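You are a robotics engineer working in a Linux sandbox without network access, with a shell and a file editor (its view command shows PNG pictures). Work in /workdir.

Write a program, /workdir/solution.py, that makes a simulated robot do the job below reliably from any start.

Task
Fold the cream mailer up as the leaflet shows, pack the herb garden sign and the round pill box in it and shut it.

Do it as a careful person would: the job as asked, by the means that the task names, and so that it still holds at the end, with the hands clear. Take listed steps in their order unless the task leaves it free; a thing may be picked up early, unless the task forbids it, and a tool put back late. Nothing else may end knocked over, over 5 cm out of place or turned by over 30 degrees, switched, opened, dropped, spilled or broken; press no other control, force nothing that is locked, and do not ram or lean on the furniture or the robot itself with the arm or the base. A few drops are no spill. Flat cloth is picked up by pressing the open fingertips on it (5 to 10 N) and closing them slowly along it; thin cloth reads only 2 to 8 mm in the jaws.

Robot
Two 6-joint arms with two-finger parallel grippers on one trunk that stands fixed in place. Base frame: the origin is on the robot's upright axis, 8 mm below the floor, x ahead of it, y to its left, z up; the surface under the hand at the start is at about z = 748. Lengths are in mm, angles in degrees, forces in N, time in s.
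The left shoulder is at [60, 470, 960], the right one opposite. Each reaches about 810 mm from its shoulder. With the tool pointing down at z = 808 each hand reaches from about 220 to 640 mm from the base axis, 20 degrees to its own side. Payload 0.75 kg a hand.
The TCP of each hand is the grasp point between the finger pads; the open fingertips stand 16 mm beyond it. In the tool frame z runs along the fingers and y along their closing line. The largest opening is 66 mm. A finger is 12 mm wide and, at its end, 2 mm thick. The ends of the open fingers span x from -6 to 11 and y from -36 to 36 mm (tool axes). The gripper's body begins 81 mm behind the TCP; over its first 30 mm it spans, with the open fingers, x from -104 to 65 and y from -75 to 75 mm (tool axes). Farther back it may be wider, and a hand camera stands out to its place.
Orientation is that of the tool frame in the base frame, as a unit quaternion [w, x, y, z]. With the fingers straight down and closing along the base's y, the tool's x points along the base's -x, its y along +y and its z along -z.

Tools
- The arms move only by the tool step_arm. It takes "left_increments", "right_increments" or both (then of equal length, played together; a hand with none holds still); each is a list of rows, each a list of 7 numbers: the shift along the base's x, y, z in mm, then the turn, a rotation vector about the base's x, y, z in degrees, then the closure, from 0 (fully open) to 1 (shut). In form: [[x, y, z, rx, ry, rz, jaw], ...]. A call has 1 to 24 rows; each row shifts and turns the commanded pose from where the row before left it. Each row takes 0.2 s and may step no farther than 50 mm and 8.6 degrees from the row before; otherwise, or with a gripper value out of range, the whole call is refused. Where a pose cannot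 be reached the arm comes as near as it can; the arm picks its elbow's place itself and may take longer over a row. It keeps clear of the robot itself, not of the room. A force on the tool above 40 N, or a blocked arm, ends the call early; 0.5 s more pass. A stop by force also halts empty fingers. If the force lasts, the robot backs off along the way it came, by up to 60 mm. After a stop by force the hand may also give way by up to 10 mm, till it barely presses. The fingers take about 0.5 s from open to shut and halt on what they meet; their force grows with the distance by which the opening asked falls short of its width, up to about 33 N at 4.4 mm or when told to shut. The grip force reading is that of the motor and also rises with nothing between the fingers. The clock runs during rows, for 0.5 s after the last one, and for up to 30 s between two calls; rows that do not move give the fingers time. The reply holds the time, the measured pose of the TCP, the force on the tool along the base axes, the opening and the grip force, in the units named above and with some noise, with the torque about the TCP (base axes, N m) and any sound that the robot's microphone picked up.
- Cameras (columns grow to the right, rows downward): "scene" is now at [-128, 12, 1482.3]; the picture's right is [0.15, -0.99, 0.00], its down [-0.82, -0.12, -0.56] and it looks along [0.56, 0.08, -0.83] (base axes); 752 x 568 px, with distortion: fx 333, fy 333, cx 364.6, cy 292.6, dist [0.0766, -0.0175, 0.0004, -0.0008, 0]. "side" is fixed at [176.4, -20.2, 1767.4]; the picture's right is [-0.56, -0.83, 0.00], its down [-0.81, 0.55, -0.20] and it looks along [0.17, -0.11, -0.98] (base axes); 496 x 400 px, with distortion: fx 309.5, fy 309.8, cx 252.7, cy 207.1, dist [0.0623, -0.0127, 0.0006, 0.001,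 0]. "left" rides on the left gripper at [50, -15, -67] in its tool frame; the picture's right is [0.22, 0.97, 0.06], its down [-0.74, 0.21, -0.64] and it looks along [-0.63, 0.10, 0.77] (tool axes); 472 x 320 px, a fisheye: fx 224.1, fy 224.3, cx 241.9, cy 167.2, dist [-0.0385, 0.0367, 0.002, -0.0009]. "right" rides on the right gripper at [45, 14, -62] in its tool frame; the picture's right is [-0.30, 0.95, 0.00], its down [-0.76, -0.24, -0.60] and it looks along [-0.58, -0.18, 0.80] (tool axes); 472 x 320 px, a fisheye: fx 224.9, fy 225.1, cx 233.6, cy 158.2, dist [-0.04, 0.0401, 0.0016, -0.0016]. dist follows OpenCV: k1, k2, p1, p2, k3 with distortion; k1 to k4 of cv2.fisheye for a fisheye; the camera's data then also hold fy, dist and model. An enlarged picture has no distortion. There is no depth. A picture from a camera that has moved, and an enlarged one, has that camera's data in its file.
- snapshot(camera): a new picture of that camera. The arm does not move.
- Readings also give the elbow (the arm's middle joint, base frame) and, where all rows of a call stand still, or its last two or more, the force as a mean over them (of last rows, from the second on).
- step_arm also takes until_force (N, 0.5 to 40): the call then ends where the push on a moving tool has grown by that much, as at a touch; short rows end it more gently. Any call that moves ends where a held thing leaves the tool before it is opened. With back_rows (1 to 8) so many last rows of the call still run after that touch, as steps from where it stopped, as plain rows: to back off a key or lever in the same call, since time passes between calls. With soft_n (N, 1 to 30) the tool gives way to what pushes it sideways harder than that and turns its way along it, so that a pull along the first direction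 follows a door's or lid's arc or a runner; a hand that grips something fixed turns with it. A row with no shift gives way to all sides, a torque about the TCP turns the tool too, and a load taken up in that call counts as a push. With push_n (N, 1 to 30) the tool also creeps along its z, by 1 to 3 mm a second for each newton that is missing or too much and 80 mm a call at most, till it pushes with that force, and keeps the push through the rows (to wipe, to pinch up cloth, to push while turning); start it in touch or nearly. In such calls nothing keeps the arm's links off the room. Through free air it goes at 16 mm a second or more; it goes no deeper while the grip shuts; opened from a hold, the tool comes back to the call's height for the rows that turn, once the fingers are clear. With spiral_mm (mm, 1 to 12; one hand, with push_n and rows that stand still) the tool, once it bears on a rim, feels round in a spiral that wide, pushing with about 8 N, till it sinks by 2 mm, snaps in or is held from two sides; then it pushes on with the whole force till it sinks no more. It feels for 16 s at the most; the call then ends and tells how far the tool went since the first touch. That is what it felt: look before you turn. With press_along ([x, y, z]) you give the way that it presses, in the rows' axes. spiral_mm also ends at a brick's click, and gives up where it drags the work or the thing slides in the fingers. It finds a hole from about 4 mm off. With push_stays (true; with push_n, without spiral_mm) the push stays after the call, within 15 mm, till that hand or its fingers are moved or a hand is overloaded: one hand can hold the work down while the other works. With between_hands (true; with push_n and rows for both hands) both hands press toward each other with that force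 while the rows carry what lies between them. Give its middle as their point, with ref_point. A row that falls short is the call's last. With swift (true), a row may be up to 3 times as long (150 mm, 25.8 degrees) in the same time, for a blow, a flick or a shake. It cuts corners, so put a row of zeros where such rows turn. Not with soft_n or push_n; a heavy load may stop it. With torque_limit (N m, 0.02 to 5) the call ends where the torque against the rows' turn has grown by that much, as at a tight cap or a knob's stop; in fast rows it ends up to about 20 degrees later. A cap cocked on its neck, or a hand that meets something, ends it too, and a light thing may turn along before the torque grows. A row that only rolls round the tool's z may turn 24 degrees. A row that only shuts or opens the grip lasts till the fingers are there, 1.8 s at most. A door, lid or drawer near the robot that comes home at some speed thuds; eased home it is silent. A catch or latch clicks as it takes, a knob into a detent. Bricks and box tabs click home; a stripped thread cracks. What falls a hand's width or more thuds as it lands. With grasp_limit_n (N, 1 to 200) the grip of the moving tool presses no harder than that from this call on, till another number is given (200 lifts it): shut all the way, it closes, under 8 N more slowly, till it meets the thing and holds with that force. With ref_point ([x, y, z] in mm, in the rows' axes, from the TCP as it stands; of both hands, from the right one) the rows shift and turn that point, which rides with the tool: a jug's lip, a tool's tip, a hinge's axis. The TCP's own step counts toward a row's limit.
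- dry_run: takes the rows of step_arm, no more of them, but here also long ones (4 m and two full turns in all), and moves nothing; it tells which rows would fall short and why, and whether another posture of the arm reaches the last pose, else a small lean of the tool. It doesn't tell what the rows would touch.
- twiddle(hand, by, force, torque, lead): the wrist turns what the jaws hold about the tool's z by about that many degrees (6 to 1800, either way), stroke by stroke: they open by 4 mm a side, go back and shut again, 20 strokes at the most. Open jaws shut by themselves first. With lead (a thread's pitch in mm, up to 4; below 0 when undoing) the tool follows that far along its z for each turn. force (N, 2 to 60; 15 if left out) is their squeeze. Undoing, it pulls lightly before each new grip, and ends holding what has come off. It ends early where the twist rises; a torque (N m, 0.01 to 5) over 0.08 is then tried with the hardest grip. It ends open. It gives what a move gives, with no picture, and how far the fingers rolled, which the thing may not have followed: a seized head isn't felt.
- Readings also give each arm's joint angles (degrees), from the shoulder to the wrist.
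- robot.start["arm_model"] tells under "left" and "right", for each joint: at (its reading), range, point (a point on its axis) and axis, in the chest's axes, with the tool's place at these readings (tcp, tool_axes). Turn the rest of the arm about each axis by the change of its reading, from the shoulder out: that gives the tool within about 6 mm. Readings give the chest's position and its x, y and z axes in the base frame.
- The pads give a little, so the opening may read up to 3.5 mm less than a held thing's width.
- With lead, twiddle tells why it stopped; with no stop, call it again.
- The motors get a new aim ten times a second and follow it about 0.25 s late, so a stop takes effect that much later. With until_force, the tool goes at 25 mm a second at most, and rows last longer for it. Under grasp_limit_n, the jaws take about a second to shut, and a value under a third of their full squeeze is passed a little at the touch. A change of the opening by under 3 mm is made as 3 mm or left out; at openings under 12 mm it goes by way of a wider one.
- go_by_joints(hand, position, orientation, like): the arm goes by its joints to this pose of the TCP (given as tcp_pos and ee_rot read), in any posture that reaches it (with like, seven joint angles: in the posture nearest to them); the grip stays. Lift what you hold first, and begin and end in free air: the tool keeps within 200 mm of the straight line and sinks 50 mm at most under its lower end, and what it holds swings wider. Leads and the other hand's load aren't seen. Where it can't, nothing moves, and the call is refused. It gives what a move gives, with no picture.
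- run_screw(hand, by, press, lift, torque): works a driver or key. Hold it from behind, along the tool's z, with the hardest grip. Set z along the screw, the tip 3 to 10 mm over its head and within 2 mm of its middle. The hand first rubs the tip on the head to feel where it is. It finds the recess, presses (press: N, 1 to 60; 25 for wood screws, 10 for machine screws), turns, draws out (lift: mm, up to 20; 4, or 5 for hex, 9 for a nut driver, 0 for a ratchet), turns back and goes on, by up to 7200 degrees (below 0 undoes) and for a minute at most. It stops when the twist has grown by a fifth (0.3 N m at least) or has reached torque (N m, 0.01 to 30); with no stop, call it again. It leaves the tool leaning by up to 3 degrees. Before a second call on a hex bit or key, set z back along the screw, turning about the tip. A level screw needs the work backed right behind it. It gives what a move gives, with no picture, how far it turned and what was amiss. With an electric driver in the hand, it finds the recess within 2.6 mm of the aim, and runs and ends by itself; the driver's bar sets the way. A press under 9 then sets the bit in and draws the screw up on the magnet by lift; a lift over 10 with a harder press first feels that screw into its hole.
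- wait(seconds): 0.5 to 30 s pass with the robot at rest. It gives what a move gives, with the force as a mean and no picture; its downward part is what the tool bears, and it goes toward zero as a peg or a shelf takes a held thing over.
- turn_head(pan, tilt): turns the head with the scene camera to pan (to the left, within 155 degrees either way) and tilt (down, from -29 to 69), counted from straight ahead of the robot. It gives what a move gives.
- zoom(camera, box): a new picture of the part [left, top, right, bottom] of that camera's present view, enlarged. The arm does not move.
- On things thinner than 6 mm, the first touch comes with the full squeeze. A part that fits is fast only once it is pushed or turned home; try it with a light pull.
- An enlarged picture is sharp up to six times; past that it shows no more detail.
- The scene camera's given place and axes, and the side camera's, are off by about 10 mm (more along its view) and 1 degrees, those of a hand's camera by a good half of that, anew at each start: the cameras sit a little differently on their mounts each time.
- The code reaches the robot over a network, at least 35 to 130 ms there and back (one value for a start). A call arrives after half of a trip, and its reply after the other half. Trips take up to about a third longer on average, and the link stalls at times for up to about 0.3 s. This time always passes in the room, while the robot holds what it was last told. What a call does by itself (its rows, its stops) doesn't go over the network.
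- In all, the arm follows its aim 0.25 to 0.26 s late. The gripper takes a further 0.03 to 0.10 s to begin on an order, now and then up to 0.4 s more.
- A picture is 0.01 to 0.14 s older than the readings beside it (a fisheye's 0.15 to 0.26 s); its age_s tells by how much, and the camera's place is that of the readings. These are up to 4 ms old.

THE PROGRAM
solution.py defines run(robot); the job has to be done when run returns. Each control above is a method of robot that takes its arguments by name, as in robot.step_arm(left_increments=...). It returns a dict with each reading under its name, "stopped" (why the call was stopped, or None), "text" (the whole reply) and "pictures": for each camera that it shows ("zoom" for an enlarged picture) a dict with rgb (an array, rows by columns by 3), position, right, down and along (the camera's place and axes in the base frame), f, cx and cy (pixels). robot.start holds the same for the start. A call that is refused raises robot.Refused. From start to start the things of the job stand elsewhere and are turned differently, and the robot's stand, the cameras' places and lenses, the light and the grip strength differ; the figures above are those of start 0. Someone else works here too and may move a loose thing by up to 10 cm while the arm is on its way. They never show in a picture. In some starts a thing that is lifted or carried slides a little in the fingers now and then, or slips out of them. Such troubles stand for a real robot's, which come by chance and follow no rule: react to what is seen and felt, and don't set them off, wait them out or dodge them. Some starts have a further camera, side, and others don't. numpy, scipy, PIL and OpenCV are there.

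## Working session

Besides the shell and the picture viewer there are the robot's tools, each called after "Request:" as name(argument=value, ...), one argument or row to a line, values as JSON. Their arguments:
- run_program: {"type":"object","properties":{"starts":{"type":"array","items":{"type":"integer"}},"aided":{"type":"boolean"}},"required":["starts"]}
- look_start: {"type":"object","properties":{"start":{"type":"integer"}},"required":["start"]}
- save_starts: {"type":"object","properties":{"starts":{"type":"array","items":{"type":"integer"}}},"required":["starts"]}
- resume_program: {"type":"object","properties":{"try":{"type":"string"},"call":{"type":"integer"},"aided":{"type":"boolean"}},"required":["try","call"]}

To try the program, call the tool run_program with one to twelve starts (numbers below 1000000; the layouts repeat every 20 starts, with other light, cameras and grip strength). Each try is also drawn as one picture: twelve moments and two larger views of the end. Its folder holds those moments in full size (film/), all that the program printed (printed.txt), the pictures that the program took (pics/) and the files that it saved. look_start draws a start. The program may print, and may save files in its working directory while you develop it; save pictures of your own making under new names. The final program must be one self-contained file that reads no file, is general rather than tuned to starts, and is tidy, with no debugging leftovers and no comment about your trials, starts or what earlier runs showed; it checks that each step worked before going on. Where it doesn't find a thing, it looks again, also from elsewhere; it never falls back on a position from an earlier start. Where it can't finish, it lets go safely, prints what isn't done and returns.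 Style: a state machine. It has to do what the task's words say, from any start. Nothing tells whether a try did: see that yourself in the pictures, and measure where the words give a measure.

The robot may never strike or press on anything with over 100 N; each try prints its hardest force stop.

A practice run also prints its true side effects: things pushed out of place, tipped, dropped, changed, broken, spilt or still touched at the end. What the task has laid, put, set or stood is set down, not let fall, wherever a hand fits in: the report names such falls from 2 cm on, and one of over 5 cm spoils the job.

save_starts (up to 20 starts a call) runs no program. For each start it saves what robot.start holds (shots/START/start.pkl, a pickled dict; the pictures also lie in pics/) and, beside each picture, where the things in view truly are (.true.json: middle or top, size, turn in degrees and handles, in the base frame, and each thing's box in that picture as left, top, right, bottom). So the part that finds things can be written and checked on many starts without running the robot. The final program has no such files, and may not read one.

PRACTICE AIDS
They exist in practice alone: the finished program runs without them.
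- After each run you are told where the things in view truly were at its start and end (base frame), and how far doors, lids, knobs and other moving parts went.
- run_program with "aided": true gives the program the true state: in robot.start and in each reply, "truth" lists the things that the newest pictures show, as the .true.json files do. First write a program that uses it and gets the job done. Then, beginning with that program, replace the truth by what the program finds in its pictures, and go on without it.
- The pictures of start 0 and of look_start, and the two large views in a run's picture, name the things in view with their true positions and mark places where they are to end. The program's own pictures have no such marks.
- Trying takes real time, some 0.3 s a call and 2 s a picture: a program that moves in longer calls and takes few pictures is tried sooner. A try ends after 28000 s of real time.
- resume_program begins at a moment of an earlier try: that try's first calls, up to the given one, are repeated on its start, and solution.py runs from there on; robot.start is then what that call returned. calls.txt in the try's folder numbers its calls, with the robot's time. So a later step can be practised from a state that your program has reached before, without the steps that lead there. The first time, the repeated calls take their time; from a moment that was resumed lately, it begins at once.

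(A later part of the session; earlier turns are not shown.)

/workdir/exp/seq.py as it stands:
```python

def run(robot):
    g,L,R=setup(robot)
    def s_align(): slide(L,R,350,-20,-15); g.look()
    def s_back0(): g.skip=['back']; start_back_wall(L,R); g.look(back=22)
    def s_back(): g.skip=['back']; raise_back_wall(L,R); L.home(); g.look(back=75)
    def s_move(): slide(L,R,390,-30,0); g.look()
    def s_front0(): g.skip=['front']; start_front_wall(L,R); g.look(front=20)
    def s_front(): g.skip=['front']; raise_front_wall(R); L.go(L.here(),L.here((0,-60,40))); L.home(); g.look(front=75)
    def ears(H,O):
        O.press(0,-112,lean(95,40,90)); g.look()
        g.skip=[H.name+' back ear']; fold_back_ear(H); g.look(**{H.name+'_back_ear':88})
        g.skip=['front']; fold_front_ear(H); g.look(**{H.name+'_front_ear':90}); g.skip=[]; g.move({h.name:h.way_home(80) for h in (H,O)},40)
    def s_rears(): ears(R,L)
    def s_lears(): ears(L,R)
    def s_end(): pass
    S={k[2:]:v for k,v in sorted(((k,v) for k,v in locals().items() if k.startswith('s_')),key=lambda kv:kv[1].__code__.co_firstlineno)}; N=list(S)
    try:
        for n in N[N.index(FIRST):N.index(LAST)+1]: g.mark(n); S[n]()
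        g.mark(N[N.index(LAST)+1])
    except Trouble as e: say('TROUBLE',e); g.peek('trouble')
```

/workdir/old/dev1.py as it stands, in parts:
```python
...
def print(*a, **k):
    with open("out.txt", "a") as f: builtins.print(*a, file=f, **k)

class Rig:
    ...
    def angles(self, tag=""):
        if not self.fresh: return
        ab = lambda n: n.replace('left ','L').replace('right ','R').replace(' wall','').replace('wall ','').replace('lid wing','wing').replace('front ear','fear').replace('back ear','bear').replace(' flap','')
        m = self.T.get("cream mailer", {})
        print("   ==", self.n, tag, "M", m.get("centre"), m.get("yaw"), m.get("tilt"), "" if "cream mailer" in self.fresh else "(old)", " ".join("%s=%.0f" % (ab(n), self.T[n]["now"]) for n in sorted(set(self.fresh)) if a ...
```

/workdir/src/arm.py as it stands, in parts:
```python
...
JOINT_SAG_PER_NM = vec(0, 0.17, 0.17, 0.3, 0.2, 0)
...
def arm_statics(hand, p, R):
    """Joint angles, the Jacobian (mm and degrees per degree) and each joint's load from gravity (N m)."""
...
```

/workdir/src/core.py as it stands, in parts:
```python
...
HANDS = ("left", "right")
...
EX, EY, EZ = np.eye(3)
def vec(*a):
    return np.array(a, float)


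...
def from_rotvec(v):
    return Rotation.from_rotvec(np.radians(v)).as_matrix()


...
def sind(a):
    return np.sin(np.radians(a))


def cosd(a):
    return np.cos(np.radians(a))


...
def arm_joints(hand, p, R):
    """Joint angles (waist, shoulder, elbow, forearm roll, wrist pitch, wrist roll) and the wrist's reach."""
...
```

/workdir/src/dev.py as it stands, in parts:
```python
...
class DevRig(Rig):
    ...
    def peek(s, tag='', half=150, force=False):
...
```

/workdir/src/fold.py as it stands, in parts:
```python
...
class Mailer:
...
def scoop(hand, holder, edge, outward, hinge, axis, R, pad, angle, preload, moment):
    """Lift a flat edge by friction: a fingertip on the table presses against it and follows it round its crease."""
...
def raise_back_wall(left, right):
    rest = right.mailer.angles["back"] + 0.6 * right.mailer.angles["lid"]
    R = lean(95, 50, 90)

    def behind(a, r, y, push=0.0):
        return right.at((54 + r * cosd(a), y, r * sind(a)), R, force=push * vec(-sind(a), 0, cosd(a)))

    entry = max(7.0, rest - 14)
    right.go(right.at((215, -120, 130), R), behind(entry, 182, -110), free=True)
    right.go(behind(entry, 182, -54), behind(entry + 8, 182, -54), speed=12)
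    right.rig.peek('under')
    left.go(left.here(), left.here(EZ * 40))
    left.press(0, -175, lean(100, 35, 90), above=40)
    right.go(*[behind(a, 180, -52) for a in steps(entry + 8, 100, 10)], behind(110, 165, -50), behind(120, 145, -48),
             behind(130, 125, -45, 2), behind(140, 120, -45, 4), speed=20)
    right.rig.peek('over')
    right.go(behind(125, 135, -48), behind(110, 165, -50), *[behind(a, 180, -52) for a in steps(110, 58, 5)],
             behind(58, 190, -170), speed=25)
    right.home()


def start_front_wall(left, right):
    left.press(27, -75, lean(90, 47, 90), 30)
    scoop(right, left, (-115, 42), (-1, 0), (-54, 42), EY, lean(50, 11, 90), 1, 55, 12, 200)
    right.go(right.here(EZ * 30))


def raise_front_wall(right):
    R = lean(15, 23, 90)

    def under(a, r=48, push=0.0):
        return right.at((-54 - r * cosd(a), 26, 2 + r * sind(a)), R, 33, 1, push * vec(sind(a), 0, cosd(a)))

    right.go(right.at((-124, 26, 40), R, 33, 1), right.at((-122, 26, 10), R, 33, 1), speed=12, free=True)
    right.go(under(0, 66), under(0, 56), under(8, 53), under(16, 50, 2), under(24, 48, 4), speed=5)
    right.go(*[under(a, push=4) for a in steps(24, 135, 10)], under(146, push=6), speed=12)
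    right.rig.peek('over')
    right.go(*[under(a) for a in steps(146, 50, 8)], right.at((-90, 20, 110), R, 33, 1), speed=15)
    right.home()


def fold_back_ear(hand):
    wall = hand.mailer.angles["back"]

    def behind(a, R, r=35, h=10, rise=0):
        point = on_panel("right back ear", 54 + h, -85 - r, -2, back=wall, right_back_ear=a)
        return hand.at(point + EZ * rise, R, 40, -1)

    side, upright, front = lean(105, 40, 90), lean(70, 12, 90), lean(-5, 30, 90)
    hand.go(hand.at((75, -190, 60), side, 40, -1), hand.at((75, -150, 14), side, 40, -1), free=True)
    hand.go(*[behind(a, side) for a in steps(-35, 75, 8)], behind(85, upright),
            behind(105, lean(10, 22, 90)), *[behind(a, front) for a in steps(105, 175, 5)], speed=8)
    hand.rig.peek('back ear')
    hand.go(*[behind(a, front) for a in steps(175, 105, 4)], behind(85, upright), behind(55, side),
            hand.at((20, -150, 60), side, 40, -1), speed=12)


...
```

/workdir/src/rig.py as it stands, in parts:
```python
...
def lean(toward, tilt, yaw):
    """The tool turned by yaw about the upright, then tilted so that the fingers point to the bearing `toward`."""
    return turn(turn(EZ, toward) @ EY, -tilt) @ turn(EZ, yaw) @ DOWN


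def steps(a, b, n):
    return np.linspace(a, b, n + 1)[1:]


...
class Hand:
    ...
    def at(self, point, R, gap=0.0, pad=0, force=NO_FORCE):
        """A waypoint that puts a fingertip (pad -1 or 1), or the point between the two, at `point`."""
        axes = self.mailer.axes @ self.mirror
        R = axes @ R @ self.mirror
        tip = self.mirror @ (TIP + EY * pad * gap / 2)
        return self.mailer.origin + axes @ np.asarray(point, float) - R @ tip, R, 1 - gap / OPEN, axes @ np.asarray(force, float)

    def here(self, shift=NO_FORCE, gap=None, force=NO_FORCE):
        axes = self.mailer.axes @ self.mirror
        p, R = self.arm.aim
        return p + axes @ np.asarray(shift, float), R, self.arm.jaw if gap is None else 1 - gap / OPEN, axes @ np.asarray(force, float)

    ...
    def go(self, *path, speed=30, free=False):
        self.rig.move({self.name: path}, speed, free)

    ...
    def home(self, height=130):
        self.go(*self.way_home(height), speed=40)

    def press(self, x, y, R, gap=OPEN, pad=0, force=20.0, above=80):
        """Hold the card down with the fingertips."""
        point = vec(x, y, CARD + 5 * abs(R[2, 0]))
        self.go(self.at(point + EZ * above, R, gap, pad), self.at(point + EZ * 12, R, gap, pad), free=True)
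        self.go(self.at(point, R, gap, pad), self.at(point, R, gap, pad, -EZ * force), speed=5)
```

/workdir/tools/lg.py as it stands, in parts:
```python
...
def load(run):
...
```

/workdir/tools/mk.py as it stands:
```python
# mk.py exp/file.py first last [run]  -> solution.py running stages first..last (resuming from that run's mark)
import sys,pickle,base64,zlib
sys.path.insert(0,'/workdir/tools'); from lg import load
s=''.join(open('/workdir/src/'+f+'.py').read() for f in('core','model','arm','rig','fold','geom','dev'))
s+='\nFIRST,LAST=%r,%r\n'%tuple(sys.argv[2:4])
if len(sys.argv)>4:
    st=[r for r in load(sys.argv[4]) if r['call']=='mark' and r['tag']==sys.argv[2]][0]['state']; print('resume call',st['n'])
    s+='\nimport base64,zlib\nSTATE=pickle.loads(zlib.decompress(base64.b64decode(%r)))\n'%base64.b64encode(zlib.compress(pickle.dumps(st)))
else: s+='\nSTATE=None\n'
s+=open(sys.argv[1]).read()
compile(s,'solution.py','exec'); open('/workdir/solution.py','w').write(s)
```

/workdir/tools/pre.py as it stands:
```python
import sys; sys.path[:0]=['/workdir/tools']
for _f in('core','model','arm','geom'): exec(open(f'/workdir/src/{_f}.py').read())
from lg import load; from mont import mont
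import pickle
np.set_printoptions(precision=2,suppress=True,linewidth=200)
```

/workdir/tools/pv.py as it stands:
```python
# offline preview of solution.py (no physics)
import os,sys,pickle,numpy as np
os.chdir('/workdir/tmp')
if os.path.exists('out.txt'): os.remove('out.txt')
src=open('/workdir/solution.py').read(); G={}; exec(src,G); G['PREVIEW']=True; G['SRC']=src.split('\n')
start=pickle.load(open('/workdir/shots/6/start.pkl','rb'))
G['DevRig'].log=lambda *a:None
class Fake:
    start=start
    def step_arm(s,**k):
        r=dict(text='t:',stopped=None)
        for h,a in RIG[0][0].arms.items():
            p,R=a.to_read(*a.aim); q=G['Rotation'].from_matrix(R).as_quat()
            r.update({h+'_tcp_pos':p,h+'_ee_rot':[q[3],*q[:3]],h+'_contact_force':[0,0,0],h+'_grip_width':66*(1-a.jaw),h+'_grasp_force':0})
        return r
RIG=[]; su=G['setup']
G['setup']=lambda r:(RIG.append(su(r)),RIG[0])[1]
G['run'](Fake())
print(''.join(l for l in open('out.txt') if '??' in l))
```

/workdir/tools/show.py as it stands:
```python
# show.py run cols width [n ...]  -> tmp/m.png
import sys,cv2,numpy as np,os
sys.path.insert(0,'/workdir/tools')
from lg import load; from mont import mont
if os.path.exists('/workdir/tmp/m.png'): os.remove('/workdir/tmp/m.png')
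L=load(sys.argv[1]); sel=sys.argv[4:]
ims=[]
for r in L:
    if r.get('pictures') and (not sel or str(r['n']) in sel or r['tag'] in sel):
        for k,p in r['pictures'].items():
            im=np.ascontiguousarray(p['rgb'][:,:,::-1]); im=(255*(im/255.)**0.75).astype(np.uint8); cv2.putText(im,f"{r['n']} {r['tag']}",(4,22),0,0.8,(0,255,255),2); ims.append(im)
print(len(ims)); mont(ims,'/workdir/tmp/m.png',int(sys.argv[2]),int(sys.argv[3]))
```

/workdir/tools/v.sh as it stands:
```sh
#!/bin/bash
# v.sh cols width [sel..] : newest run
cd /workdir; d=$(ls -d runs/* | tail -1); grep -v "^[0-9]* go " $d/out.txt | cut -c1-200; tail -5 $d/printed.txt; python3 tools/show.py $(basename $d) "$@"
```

```bash
cd /workdir && python3 tools/mk.py exp/seq.py align lears && time python3 tools/pv.py; cat old/e18.py | head -80; cat old/e19.py old/e20.py old/e21.py; cat old/common.py | tail -40
```

```text
   ?? start_front_wall left.press(27, -75, lean(90, 47, 90), 30) | 10 l:left back ear(0,fing+,9) l:left wing(0,rail,8)
   ?? start_front_wall left.press(27, -75, lean(90, 47, 90), 30) | 7 l:left back ear(0,fing+,6) l:left wing(4,rail,0)
   ?? scoop hand.rig.move({holder.name: [holder.here(force=bra | 3 l:left back ear(0,fing+,2)
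   ?? scoop hand.rig.move({holder.name: [holder.here(force=-EZ | 7 l:left back ear(0,fing+,6)
   ?? raise_front_wall right.go(right.at((-124, 26, 40), R, 33, 1), right | 7 r:slab(6,rail,6)
   ?? raise_front_wall right.go(under(0, 66), under(0, 56), under(8, 53), | 10 r:slab(5,rail,1)
   ?? s_front def s_front(): g.skip=['front']; raise_front_wall( | 7 l:left back ear(0,fing+,3)
   ?? fold_back_ear hand.go(*[behind(a, side) for a in steps(-35, 75,  | 37 r:front(0,rail,36) r:back(3,tip-,36) r:right front ear(0,root+,29) r:right wing(0,rail,21)
   ?? fold_back_ear hand.go(*[behind(a, front) for a in steps(175, 105 | 20 r:right wing(0,rail,11) r:front(0,root+,3) r:right front ear(0,root+,3)
   ?? fold_back_ear hand.go(*[behind(a, side) for a in steps(-35, 75,  | 37 l:front(0,rail,36) l:back(3,tip+,36) l:left front ear(0,root-,29) l:left wing(0,rail,21)
   ?? fold_back_ear hand.go(*[behind(a, front) for a in steps(175, 105 | 20 l:left wing(0,rail,11) l:front(0,root-,3) l:left front ear(0,root-,3)


def front_ear(g,H):
    w=H.w; ear=H.h+' front ear'; sg=-SIDE[H.h]
    arc=lambda a,r=37,z=9:vec(-56+r*sind(a),-85-r*cosd(a),z+max(0,5*sind(a)))
    R2=ori(90,40,90)
    H.go([w(arc(10,40,75),R2,50,-1),w(arc(10,40,22),R2,50,-1)],free=True)
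    H.go([w(arc(a,34,11),R2,50,-1) for a in steps(0,80,8)],'ear',speed=6,skip=[ear])
    g.zoom([-40,-70*sg,30],110,'ear')
    H.go([w([-25,-72,15],R2,44,-1),w([-31,-58,15],R2,34,-1),w([-36,-45,15],R2,28,-1)],'ear',speed=5,skip=['front'])
    g.zoom([-40,-70*sg,30],110,'ear')
    H.go([w([-53,-45,15],R2,0,-1)],'pinch',speed=4,skip=['front'])
    g.zoom([-40,-70*sg,30],110,'pinch')
    H.go([w([-36,-45,15],R2,32,-1),w([-30,-60,15],R2,45,-1),w([-27,-75,15],R2,55,-1),w([-27,-105,20],R2,55,-1),w([-27,-115,80],R2,55,-1)],speed=10,skip=['front'])
    g.zoom([-40,-70*sg,30],110,'rest')
def side_scoop(g,H,P=7):
    w=H.w; R=ori(90,6,180); sg=-SIDE[H.h]; o=other(H.h); F0=g.arms[o].push
    H.go([w([0,-224,80],R,66,1),w([0,-224,13],R,66,1)],free=True)
    H.go([w([0,-222,1],R,66,1,-EZ*2),w([0,-213.7,1],R,66,1,-EZ*2)],speed=4)
    g.move(**{o:[(None,None,None,F0-g.V['M']@EY*sg*P*.5)],H.h:[w([0,-213.7,1],R,66,1,[0,P,-2])]},tag='push',at=H.at)
    H.go([w([0,y,z],R,66,1,[0,p,1.5]) for y,z,p in ((-213,8,P),(-211,17,P),(-207,27,P),(-200,37,P*.8),(-191,46,P*.6),(-180,53,P*.5),(-168,58,P*.4))],'lift',df=50)
    g.zoom([0,-150*sg,30],110,'lift')
    g.move(**{o:[(None,None,None,F0)],H.h:[w([0,y,z],R,66,1) for y,z in ((-190,48),(-205,35),(-225,30),(-230,70))]},tag='go',speed=12)
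    g.zoom([0,-150*sg,30],110,'rest')
def side_roll(g,H):
    w=H.w; sg=-SIDE[H.h]; sk=[H.h+' outer']; Z=lambda t:g.zoom([0,-90*sg,50],120,t)
    arc=lambda a,r=103:vec(0,-88.2-r*cosd(a),r*sind(a))
    R1=ori(90,45,90)
    H.go([w([0,-240,70],R1),w([0,-228,12],R1)],free=True)
    H.go([w([0,-215,4],R1),w([0,-198,4],R1)]+[w(arc(a,r),R1) for a,r in ((8,106),(15,103),(25,103),(35,103))],'under',speed=8,skip=sk)
    Z('under')
    H.go([w(arc(a),ori(90,t,y)) for a,t,y in ((50,45,110),(65,40,135),(80,35,160),(90,30,180))],'raise',speed=15,skip=sk)
    Z('raise')
    ov=lambda a,r=42:vec(0,-88+r*sind(a),63+r*cosd(a))
    H.go([w(ov(a),ori(90,t,180),F=3*vec(0,cosd(a),-sind(a))) for a,t in ((20,24),(40,18),(60,14),(80,10))],'over',speed=10,skip=sk)
    Z('over')
    R=ori(90,0,180)
    H.go([w([0,-44,67],R,66,-1,-EZ*3)],'open',speed=3,skip=sk)
    Z('open')
    H.go([w([0,-43,50],R,60,-1,-EZ*3),w([0,-46,40],R,46,-1,-EZ*3)],'down',speed=6,skip=sk)
    Z('down')
    H.go([w([0,-55,28],R,35,-1,-EZ*3),w([0,-65,22],R,25,-1,-EZ*2)],'down',speed=5,skip=sk)
    Z('down')
    H.go([w([0,-85,22],R,0,-1)],'pinch',speed=3,skip=sk)
    Z('pinch')
    H.go([w([0,-85,22],R,40),w([0,-85,22],R,40),w([0,-85,110],R,40),w([0,-200,150],R,40)],speed=15,skip=sk)
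    Z('rest')
def run(robot):
    g=setup(robot); g.frame(); L,R=Hd(g,'left'),Hd(g,'right')
    front_ear(g,R); g.frame()
    if g.T['right front ear']['now']<60: return
    side_scoop(g,R); g.frame()
    side_roll(g,R)

def run(robot):
    g=setup(robot); g.frame(); L,H=Hd(g,'left'),Hd(g,'right')
    w=H.w; sg=-SIDE[H.h]; sk=[H.h+' outer',H.h+' front ear']; Z=lambda t:g.zoom([0,-90*sg,50],100,t)
    R=ori(90,0,180); R3=ori(90,30,165)
    H.go([w([0,-120,90],R3),w([0,-155,65],R3),w([0,-152,50],R3)],speed=10,skip=sk)
    H.go([w([0,-88.2-79*cosd(a),1.4+79*sind(a)],R3) for a in steps(40,90,5)],'raise',speed=10,skip=sk)
    Z('raise')
    H.go([w([0,-79,79],ori(90,15,175),F=[0,5,-1]),w([0,-71,79],ori(90,5,180),F=[0,6,-2]),w([0,-64,77],R,F=[0,5,-3])],'over',speed=8,skip=sk)
    Z('over')
    H.go([w([0,-64,77],R,42,-1,[0,4,-3])],'open',speed=3,skip=sk)
    H.go([w([0,-57,71],R,42,-1,[0,4,-3]),w([0,-52,62],R,44,-1,[0,3,-4])],'down',speed=4,skip=sk)
    Z('down')
    H.go([w([0,-49,50],R,45,-1,[0,2,-3]),w([0,-51,39],R,42,-1,[0,1,-3])],'down',speed=4,skip=sk)
    Z('down')
    H.go([w([0,-58,27],R,33,-1,-EZ*3),w([0,-68,20],R,22,-1,-EZ*2)],'down',speed=4,skip=sk)
    Z('down')
    for gap in (14,11):
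        r=H.go([w([0,-90+gap,16],R,gap,-1,-EZ*2)],'pinch',speed=4,skip=sk)
        Z('pinch')
    H.go([w([0,-85,22],R,40),w([0,-85,22],R,40),w([0,-85,130],R,40),w([0,-200,170],R,40)],speed=15,skip=sk)
    Z('rest')

def run(robot):
    g=setup(robot); g.frame(); L,H=Hd(g,'left'),Hd(g,'right')
    w=H.w; sg=-SIDE[H.h]; sk=[H.h+' outer','front']; Z=lambda t:g.zoom([0,-50*sg,50],110,t)
    R=ori(90,0,180); RL=ori(90,35,90)
    H.go([w([0,-82,79],ori(90,15,175),F=[0,3,-2]),w([0,-75,77],R,F=[0,4,-5])],'over',speed=8,skip=sk); Z('over')
    H.go([w([0,-75,77],R,30,-1,[0,3,-5])],'open',speed=3,skip=sk)
    H.go([w([0,-71,70],R,26,-1,[0,2,-6]),w([0,-70,66],R,23,-1,[0,2,-6])],'down',speed=3,skip=sk); Z('down')
    L.go([(None,None,None,NOF),L.w([10,-50,90],RL,66),L.w([-58,-40,90],RL,50),L.w([-58,-40,42],RL,50)],free=True,df=10,skip=sk)
    L.go([L.w([-54,-40,42],RL,0)],'grip',speed=1,skip=sk); Z('grip')
    H.go([w([0,-70,60],R,23,-1,[0,2,-7]),w([0,-70,53],R,23,-1,[0,1,-8])],'down',speed=3,skip=sk); Z('down')
    H.go([w([0,-70,40],R,23,-1,[0,0,-4]),w([0,-70,20],R,23,-1,-EZ*2)],'down',speed=5,skip=sk); Z('down')
    r=H.go([w([0,-82,14],R,8,-1,-EZ*2)]*3,'pinch',speed=4,skip=sk); Z('pinch')
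    H.go([w([0,-85,22],R,40),w([0,-85,22],R,40),w([0,-85,130],R,40),w([0,-200,170],R,40)],speed=15,skip=sk)
    Z('rest')
    L.go([L.w([-56,-40,42],RL,50),L.w([-56,-40,42],RL,50),L.w([-56,-80,120],RL,50)],skip=sk); Z('free')

def run(robot):
    g=setup(robot); g.frame(); L,H=Hd(g,'left'),Hd(g,'right')
    w=H.w; sg=-SIDE[H.h]; sk=[H.h+' outer','front']; Z=lambda t:(print(g.last['right_grasp_force']),g.zoom([0,-50*sg,50],110,t))
    R=ori(90,0,180); RL=ori(90,35,90)
    H.go([w([0,-55,20],R,35,-1),w([0,-55,14],R,35,-1)],'low',speed=5,skip=sk); Z('low')
    H.go([w([0,-68,12],R,22,-1),w([0,-76,16],R,14,-1),w([0,-81,17],R,8,-1),w([0,-81,17],R,8,-1)],'pinch',speed=3,skip=sk); Z('pinch')
    H.go([w([0,-81,10],R,8,-1,-EZ*4)],'press',speed=4,skip=sk); Z('press')
    H.go([w([0,-85,22],R,40),w([0,-85,22],R,40),w([0,-85,130],R,40),w([0,-200,170],R,40)],speed=15,skip=sk)
    Z('rest')
    L.go([L.w([-56,-40,42],RL,50),L.w([-56,-40,42],RL,50),L.w([-56,-80,120],RL,50)],skip=sk); Z('free')
        g.V['C']=vec(364.1,23.9,745.3); g.V['M']=turn(EZ,-0.87)
    return g
def ori(az,tilt,yaw):
    """fingers lean by tilt so that they point toward azimuth az; yaw = turn about vertical before leaning."""
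    return turn(turn(EZ,az)@EY,-tilt)@turn(EZ,yaw)@DOWN

PADP=TIP+vec(0,33,0); PADN=TIP+vec(0,-33,0); NOF=np.zeros(3)
def other(h): return 'left' if h=='right' else 'right'
def up(g,z,*hands):
    g.move(**{h:[(None,None,None,NOF),(vec(*g.arms[h].aim[0][:2],max(g.arms[h].aim[0][2],g.V['C'][2]+z)),None,None,NOF)] for h in hands},tag='go',df=12)
def hold(g,h,xy,R,jaw=1,F=20,z=50):
    p=vec(*xy,2.8+5*abs(R[2,0])); W=g.W
    g.move(**{h:[W(p+EZ*z,R,jaw),W(p+EZ*12,R,jaw)]},tag='go',free=True)
    g.move(**{h:[W(p,R,jaw),W(p,R,jaw,F=-EZ*F)]},tag='hold',speed=5,df=6)
def scoop(g,h,hinge,out,r,RR,lo,P,top,back,tag):
    W=g.W; o=other(h); hinge=vec(*hinge,1); out=vec(*out,0); A=g.arms[o]; F0=A.push
    arc=lambda a,r=r:hinge+r*(out*cosd(a)+EZ*sind(a))
    g.move(**{h:[W(arc(0,r+10)+EZ*50,RR,0,lo),W(arc(0,r+10)+EZ*12,RR,0,lo)]},tag='go',at=lo,free=True)
    g.move(**{h:[W(arc(0,r+8),RR,0,lo,F=-EZ*2),W(arc(0),RR,0,lo,F=-EZ*2)]},tag='go',speed=4,at=lo)
    g.move(**{o:[(None,None,None,F0+g.V['M']@out*P*.5)],h:[W(arc(0),RR,0,lo,F=-out*P-EZ*2)]},tag='push',at=lo)
    wp=lambda a,P=P:W(arc(a),RR,0,lo,F=-P*(out*cosd(a)+EZ*sind(a))+min(1,a/10)*150/r*(EZ*cosd(a)-out*sind(a)))
    g.move(**{h:[wp(a) for a in np.linspace(0,top,8)[1:]]},tag='lift',speed=20,df=50,at=lo)
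    g.zoom(arc(0,r/2),110,tag+' lift')
    g.move(**{o:[(None,None,None,F0)],h:[wp(a,P*.6) for a in np.linspace(top,back,4)[1:]]+[W(arc(back,r+15),RR,0,lo)]},tag='go',at=lo,speed=15)
    g.zoom(arc(0,r/2),110,tag+' free')

MIR=np.diag([1.,-1,1])
class Hd:
    """one hand, in coordinates written for the right hand and mirrored for the left"""
    def __init__(s,g,h): s.g,s.h=g,h; s.S=MIR if h=='left' else np.eye(3); s.at=TIP
    def w(s,p,R,gap=0,pad=0,F=(0,0,0)):
        s.at=s.S@(TIP+EY*pad*gap/2)
        return s.g.W(s.S@np.asarray(p,float),s.S@R@s.S,1-gap/66,s.at,s.S@np.asarray(F,float))
    def go(s,path,tag='go',**k): return s.g.move(**{s.h:path},tag=tag,at=s.at,**k)
    def hold(s,xy,R,gap=66,F=20,z=60):
        p=vec(*xy,2.8+5*abs(R[2,0])); w=s.w
        s.go([w(p+EZ*z,R,gap),w(p+EZ*12,R,gap)],free=True)
        s.go([w(p,R,gap),w(p,R,gap,F=-EZ*F)],'hold',speed=5,df=6)
    def up(s,z): up(s.g,z,s.h)
def steps(a,b,n): return np.linspace(a,b,n+1)[1:]
real	0m3.043s
user	0m3.190s
sys	0m0.052s
```

View /workdir/start0/pics/000_scene.png

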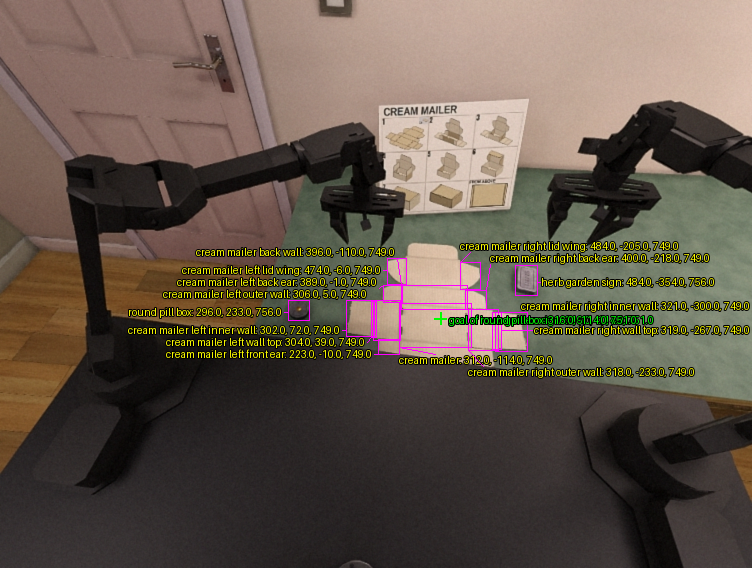

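```bash
cd /workdir && python3 - <<'E'
import re
s=open('src/fold.py').read()
s=s.replace('''             behind(130, 125, -45, 2), behind(140, 120, -45, 4), speed=20)
    right.rig.peek('over')
    right.go(behind(125, 135, -48), behind(110, 165, -50), *[behind(a, 180, -52) for a in steps(110, 58, 5)],
             behind(58, 190, -170), speed=25)
    right.home()
''','''             behind(130, 125, -45, 2), speed=20)
    right.rig.peek('over')
    R = lean(95, 35, 90)
    right.go(behind(133, 90, -30, 2), behind(135, 52, -15, 4), speed=15)
    for a, f in ((148, 10), (158, 17), (165, 23), (168, 29)):
        right.go(right.at((54 + 52 * cosd(a), -15, 3 + 52 * sind(a)), R, force=-EZ * f), speed=6)
        right.rig.peek('press')
    right.go(behind(150, 52, -15, 3), behind(135, 52, -15, 2), behind(133, 90, -30), speed=15)
    R = lean(95, 50, 90)
    right.go(behind(125, 135, -48), behind(110, 165, -50), *[behind(a, 180, -52) for a in steps(110, 68, 4)],
             behind(68, 190, -170), speed=25)
    right.home()
''')
a=s.index('def start_front_wall'); b=s.index('def fold_back_ear')
s=s[:a]+'''def start_front_wall(left, right):
    left.press(24, -72, lean(90, 47, 90), 14)
    scoop(right, left, (-115, 55), (-1, 0), (-54, 55), EY, lean(50, 11, 90), 1, 55, 12, 200)
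    right.go(right.here(EZ * 30))


def raise_front_wall(right):
    def under(a, r, y, push=0.0):
        R = lean(np.interp(a, (50, 110), (50, 5)), np.interp(a, (50, 110), (11, 23)), 90)
        return right.at((-54 - r * cosd(a), y, 2 + r * sind(a)), R, 33, 1, push * vec(sind(a), 0, cosd(a)))

    def at_edge(a, push=0.0, off=0.0):
        point = (-54 - 61 * cosd(a) - off, 30, max(2, 61 * sind(a) - 9))
        return right.at(point, lean(50, 11, 90), 33, 1, push * vec(1, 0, 0.4))

    rest = right.mailer.angles["front"]
    right.go(right.at((-128, 30, 50), lean(50, 11, 90), 33, 1), at_edge(rest, off=14), speed=12, free=True)
    right.go(at_edge(rest), at_edge(rest + 4, 5), *[at_edge(a, 5) for a in steps(rest + 4, 70, 5)], speed=8)
    right.rig.peek('edge')
    right.go(*[under(a, 50, 25, 4) for a in steps(70, 135, 6)], speed=12)
    right.rig.peek('over')
    for a, f in ((148, 10), (158, 17), (165, 23), (168, 29)):
        right.go(under(a, 50, 22, f), speed=6)
        right.rig.peek('press')
    right.go(*[under(a, 50, 22) for a in steps(160, 60, 8)], right.at((-90, 20, 110), lean(50, 11, 90), 33, 1), speed=15)
    right.home()


'''+s[b:]
open('src/fold.py','w').write(s)
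s=open('src/rig.py').read()
s=s.replace("self.at(point + EZ * above, R, gap, pad)","self.at(point + vec(0, -0.3, 1) * above, R, gap, pad)")
open('src/rig.py','w').write(s)
s=open('exp/seq.py').read()
s=s.replace('back=75','back=86').replace('front=75','front=86')
open('exp/seq.py','w').write(s)
E
python3 tools/mk.py exp/seq.py align front && python3 tools/pv.py
```

```text
   ?? start_front_wall left.press(24, -72, lean(90, 47, 90), 14) | 9 l:left back ear(0,root+,8) l:left wing(1,rail,8)
   ?? start_front_wall left.press(24, -72, lean(90, 47, 90), 14) | 7 l:left back ear(0,root+,6) l:left wing(2,root+,1)
   ?? scoop hand.rig.move({holder.name: [holder.here(force=bra | 3 l:left back ear(0,root+,2) l:left wing(3,root+,2)
   ?? scoop hand.go(*[lifted(a, preload) for a in steps(0, ang | 9 hands(8,d405/rail,8)
   ?? scoop hand.rig.move({holder.name: [holder.here(force=-EZ | 7 l:left back ear(0,root+,6) l:left wing(3,root+,6) hands(11,d405/rail,0)
   ?? raise_front_wall right.go(under(a, 50, 22, f), speed=6) | 2 hands(10,rail/d405,1)
   ?? raise_front_wall right.go(under(a, 50, 22, f), speed=6) | 2 hands(8,rail/d405,1)
   ?? raise_front_wall right.go(*[under(a, 50, 22) for a in steps(160, 60 | 18 hands(10,rail/d405,0)
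   ?? s_front def s_front(): g.skip=['front']; raise_front_wall( | 7 l:left back ear(0,root+,3) l:left wing(3,root+,3)
```

```bash
cd /workdir && sed -i 's/left.press(24, -72, lean(90, 47, 90), 14)/left.press(20, -74, lean(90, 47, 90), 10)/' src/fold.py && python3 tools/mk.py exp/seq.py align front && python3 tools/pv.py
```

```text
   ?? start_front_wall left.press(20, -74, lean(90, 47, 90), 10) | 9 l:left wing(3,rail,8)
   ?? scoop hand.go(*[lifted(a, preload) for a in steps(0, ang | 9 hands(7,d405/rail,8)
   ?? scoop hand.rig.move({holder.name: [holder.here(force=-EZ | 7 hands(9,d405/rail,0)
   ?? raise_front_wall right.go(under(a, 50, 22, f), speed=6) | 2 hands(11,rail/d405,1)
   ?? raise_front_wall right.go(under(a, 50, 22, f), speed=6) | 2 hands(9,rail/d405,1)
   ?? raise_front_wall right.go(*[under(a, 50, 22) for a in steps(160, 60 | 18 hands(11,rail/d405,0)
```

Request:
run_program(
  starts=[6],
  aided=true,
)

```text
start 6: the program ran to its end; ended at 54 s after 34 calls; force stops 1, the hardest at 43 N; side effects: om left inner is still touched; picture: runs/032_start6/film.png
truly, at the start (base frame, mm): cream mailer middle [364.0, 24.0, 747.0], turned -91.0 degrees; herb garden sign middle [541.0, -395.0, 753.0], turned -17.0 degrees; cream mailer inside top [368.0, 24.0, 748.0], turned -91.0 degrees; round pill box middle [308.0, 338.0, 753.0], turned 50.0 degrees; cream mailer left wall top middle [366.0, 177.0, 747.0], turned to 0.0 degrees (shut 90.0, open 0.0); cream mailer left outer wall middle [366.0, 143.0, 747.0], turned to -0.0 degrees (shut 90.0, open 0.0); cream mailer left inner wall middle [367.0, 210.0, 747.0], turned to 0.0 degrees (shut 90.0, open 0.0); cream mailer left back ear middle [449.0, 131.0, 747.0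], turned to 0.0 degrees (shut 90.0, open 0.0); cream mailer left front ear middle [283.0, 134.0, 747.0], turned to -0.0 degrees (shut 90.0, open 0.0); cream mailer left lid wing middle [533.0, 121.0, 747.0], turned to 0.0 degrees (shut 90.0, open 0.0); cream mailer back wall middle [449.0, 23.0, 747.0], turned to -0.0 degrees (shut 90.0, open 0.0); cream mailer front wall middle [280.0, 25.0, 747.0], turned to 0.0 degrees (shut 90.0, open 0.0); cream mailer lid middle [532.0, 21.0, 747.0], turned to -0.0 degrees (shut 90.0, open 0.0); cream mailer right front ear middle [279.0, -84.0, 747.0], turned to -0.0 degrees (shut 90.0, open 0.0); cream mailer right outer wall middle [362.0, -95.0, 747.0], turned to -0.0 degrees (shut 90.0, open 0.0); cream mailer right wall top middle [362.0, -129.0, 747.0], turned to 0.0 degrees (shut 90.0, open 0.0)
truly, at the end (base frame, mm): cream mailer middle [354.0, -13.0, 747.0], turned -99.0 degrees; herb garden sign middle [541.0, -395.0, 753.0], turned -17.0 degrees; cream mailer inside top [358.0, -14.0, 748.0], turned -99.0 degrees; round pill box middle [308.0, 338.0, 753.0], turned 50.0 degrees; cream mailer left inner wall middle [382.0, 171.0, 747.0], turned to 0.4 degrees (shut 90.0, open 0.0); cream mailer left wall top middle [377.0, 138.0, 747.0], turned to -0.4 degrees (shut 90.0, open 0.0); cream mailer left outer wall middle [372.0, 104.0, 747.0], turned to 0.0 degrees (shut 90.0, open 0.0); cream mailer right outer wall middle [335.0, -131.0, 747.0], turned to 0.0 degrees (shut 90.0, open 0.0); cream mailer front wall middle [270.0, 0.0, 747.0], turned to 0.0 degrees (shut 90.0, open 0.0); cream mailer back wall middle [436.0, -26.0, 753.0], turned to 12.6 degrees (shut 90.0, open 0.0); cream mailer left back ear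 middle [452.0, 81.0, 753.0], turned to 0.0 degrees (shut 90.0, open 0.0); cream mailer right back ear middle [418.0, -133.0, 753.0], turned to -0.0 degrees (shut 90.0, open 0.0); cream mailer right front ear middle [255.0, -108.0, 747.0], turned to 0.1 degrees (shut 90.0, open 0.0); cream mailer left front ear middle [288.0, 107.0, 747.0], turned to 0.4 degrees (shut 90.0, open 0.0); cream mailer right wall top middle [330.0, -164.0, 747.0], turned to -0.1 degrees (shut 90.0, open 0.0); cream mailer right inner wall middle [325.0, -197.0, 747.0], turned to 0.1 degrees (shut 90.0, open 0.0)
truly, parts that move: cream mailer left wall top turns from 90 (shut) to 0 (open) degrees: 0 at the start, -0.6 to 0 on the way, -0.4 at the end; cream mailer left outer wall turns from 90 (shut) to 0 (open) degrees: -0 at the start, -0 to 0.1 on the way, 0 at the end; cream mailer left inner wall turns from 90 (shut) to 0 (open) degrees: 0 at the start, 0 to 0.6 on the way, 0.4 at the end; cream mailer left back ear turns from 90 (shut) to 0 (open) degrees: 0 at the start, 0 to 0 on the way, 0 at the end; cream mailer left front ear turns from 90 (shut) to 0 (open) degrees: -0 at the start, -0 to 0.4 on the way, 0.4 at the end; cream mailer left lid wing turns from 90 (shut) to 0 (open) degrees: 0 at the start, 0 to 0 on the way, 0 at the end; cream mailer back wall turns from 90 (shut) to 0 (open) degrees: -0 at the start, -0 to 39.9 on the way, 12.6 at the end; cream mailer front wall turns from 90 (shut) to 0 (open) degrees: 0 at the start, 0 to 0 on the way, 0 at the end
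```

```bash
cd /workdir; tools/v.sh 5 380
```

```text
# 0 t=0 align
    4 l miss [3.  5.5 0.3] F [-3.8  5.7  9. ] w 0.0
   == 6 look M [354.0, -16.0, 747.0] -12.0    w 0.0 0.0
# 6 t=10 back0
    10 r miss [ 7.8 -2.6  2.1] F [7.3 2.8 1.1] w 66.0
   == 13 lift M [353.0, -16.0, 747.0] -12.0   back=40 lid=13 Rwing=8 w 66.0 66.0
   == 16 look M [353.0, -16.0, 747.0] -12.0   back=9 w 66.0 66.0
# 16 t=29 back
    18 r miss [ 6.  -7.  -5.8] F [ 3.2 -1.5 -3.4] w 0.0
   == 19 under M [355.0, -14.0, 747.0] -11.0   back=16 w 65.8 0.0
   == 25 over M [354.0, -14.0, 747.0] -9.0   back=13 w 64.8 0.0
    26 r miss [-13.1  -0.3  -5.6] F [-2.5 -2.8  2.1] w 0.0
    27 r miss [ -6.1  -6.1 -13.3] F [ 0.  -0.2  1. ] w 0.0
   == 28 press M [354.0, -14.0, 747.0] -9.0    w 64.8 0.0
    29 r miss [ -3.  -10.5 -16.5] F [-0.1 -4.6 14.4] w 0.0
   == 30 press M [354.0, -14.0, 747.0] -9.0    w 65.0 0.0
    31 r miss [ -0.7 -10.6 -10.8] F [ -6.  -11.3  26.4] w 0.0
   == 32 press M [354.0, -14.0, 747.0] -9.0    w 65.0 0.0
   !! 33 ['stops so far: 1, the hardest at 43 N', 'stopped in row 2 (right hand): the force on the tool passed its limit at 43 N (the readings are from after the stop); the commande']
TROUBLE stopped in row 2 (right hand): the force on the tool passed its limit at 43 N (the readings are from after the stop); the commanded pose is now the measured one
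   == 34 trouble M [354.0, -13.0, 747.0] -9.0    w 65.4 0.0
9
```

View /workdir/tmp/m.png

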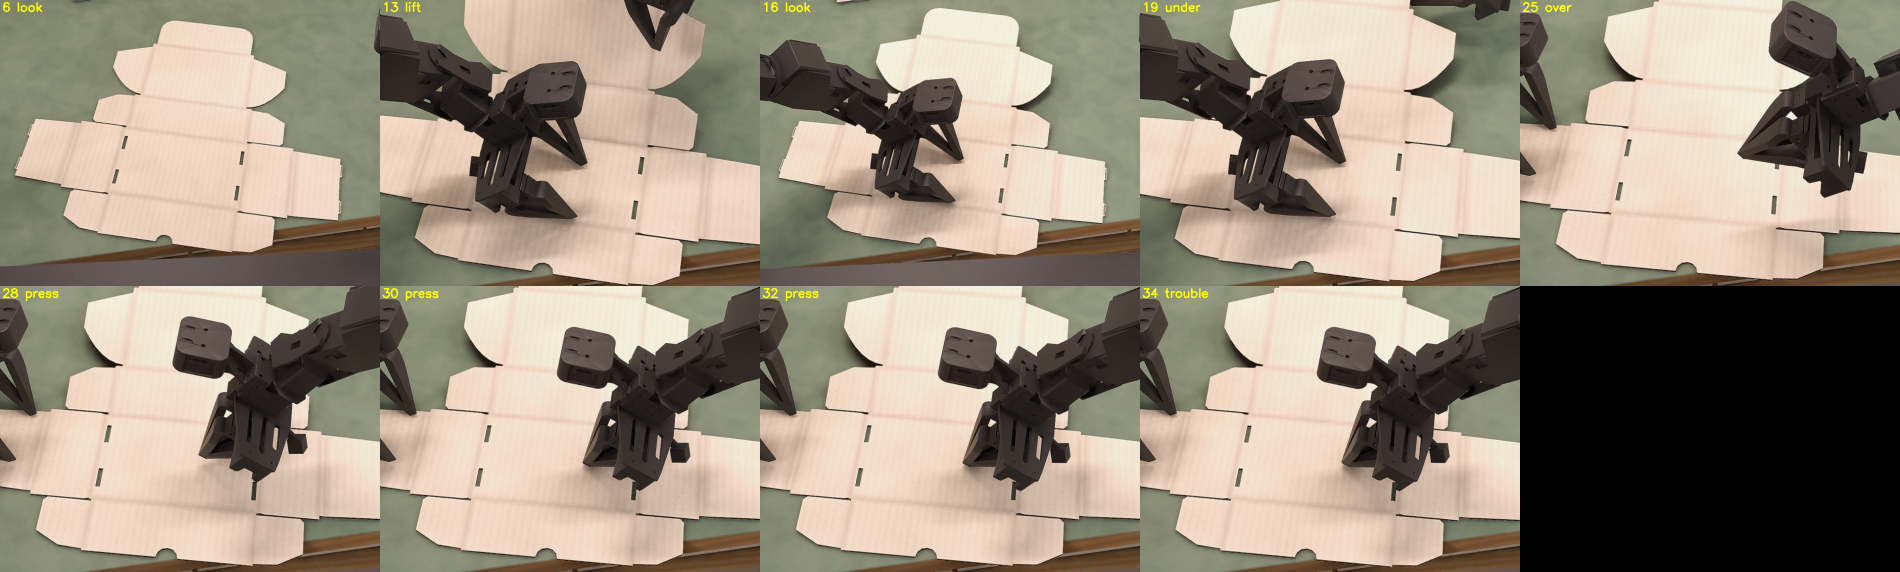

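```bash
cd /workdir && cat tools/lg.py; cat > tmp/jm.py <<'E'
exec(open('/workdir/tools/pre.py').read())
import glob,os
rows=[]
for d in sorted(glob.glob('/workdir/runs/*')):
    try: L=load(os.path.basename(d))
    except Exception as e: continue
    for r in L:
        if r.get('call')!='step_arm' or r.get('stopped') or 'state' not in r: continue
        for h in HANDS:
            k=h+'_increments'
            if k not in r['args'] or h not in r['state']: continue
            a=r['state'][h]
            if 'command' not in a or 'lead' not in a: continue
            if np.linalg.norm(a.get('push',0))>0: continue
            if a['read'][0][2]<765: continue
            qc,_=arm_joints(h,*a['command']); q,J,ld=arm_statics(h,*a['read'])
            inc=np.array(r['args'][k][-1]); qp,_=arm_joints(h,a['command'][0]-inc[:3],from_rotvec(-inc[3:6])@a['command'][1])
            rows.append((os.path.basename(d),r['n'],h,r.get('tag'),(qc-q+180)%360-180,ld,a['lead'],(qc-qp+180)%360-180,q))
pickle.dump(rows,open('/workdir/tmp/jm.pkl','wb'))
print(len(rows))
E=np.array([r[4] for r in rows]); LD=np.array([r[5] for r in rows]); LE=np.array([r[6] for r in rows]); V=np.array([r[7] for r in rows])
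im=np.full((600,1200,3),255,np.uint8)
for j in range(6):
    ox,oy=(j%3)*400+200,(j//3)*300+150
    cv2.line(im,(ox-190,oy),(ox+190,oy),(0,0,0));cv2.line(im,(ox,oy-140),(ox,oy+140),(0,0,0))
    for t in(-1,-.5,.5,1): cv2.line(im,(ox-190,int(oy-t*120)),(ox+190,int(oy-t*120)),(200,200,200))
    for r,e,l,v in zip(rows,E[:,j],LD[:,j],V[:,j]):
        x=np.sign(v)*np.sqrt(abs(v))*60; y=(e+JOINT_SAG_PER_NM[j]*l)*120
        c=(255,0,0) if r[2]=='left' else (0,0,255)
        if 'start6' not in r[0]: c=(0,160,0)
        cv2.circle(im,(int(ox+np.clip(x,-190,190)),int(oy-np.clip(y,-145,145))),2,c,-1)
cv2.imwrite('/workdir/tmp/m.png',im)
E
python3 tmp/jm.py
```

```text
import pickle,glob
def load(run):
    d=glob.glob(f'/workdir/runs/{int(run):03d}_*')[0] if str(run).isdigit() else f'/workdir/runs/{run}'
    out=[]
    with open(d+'/log.pkl','rb') as f:
        while True:
            try: out.append(pickle.load(f))
            except EOFError: break
    return out
301
```

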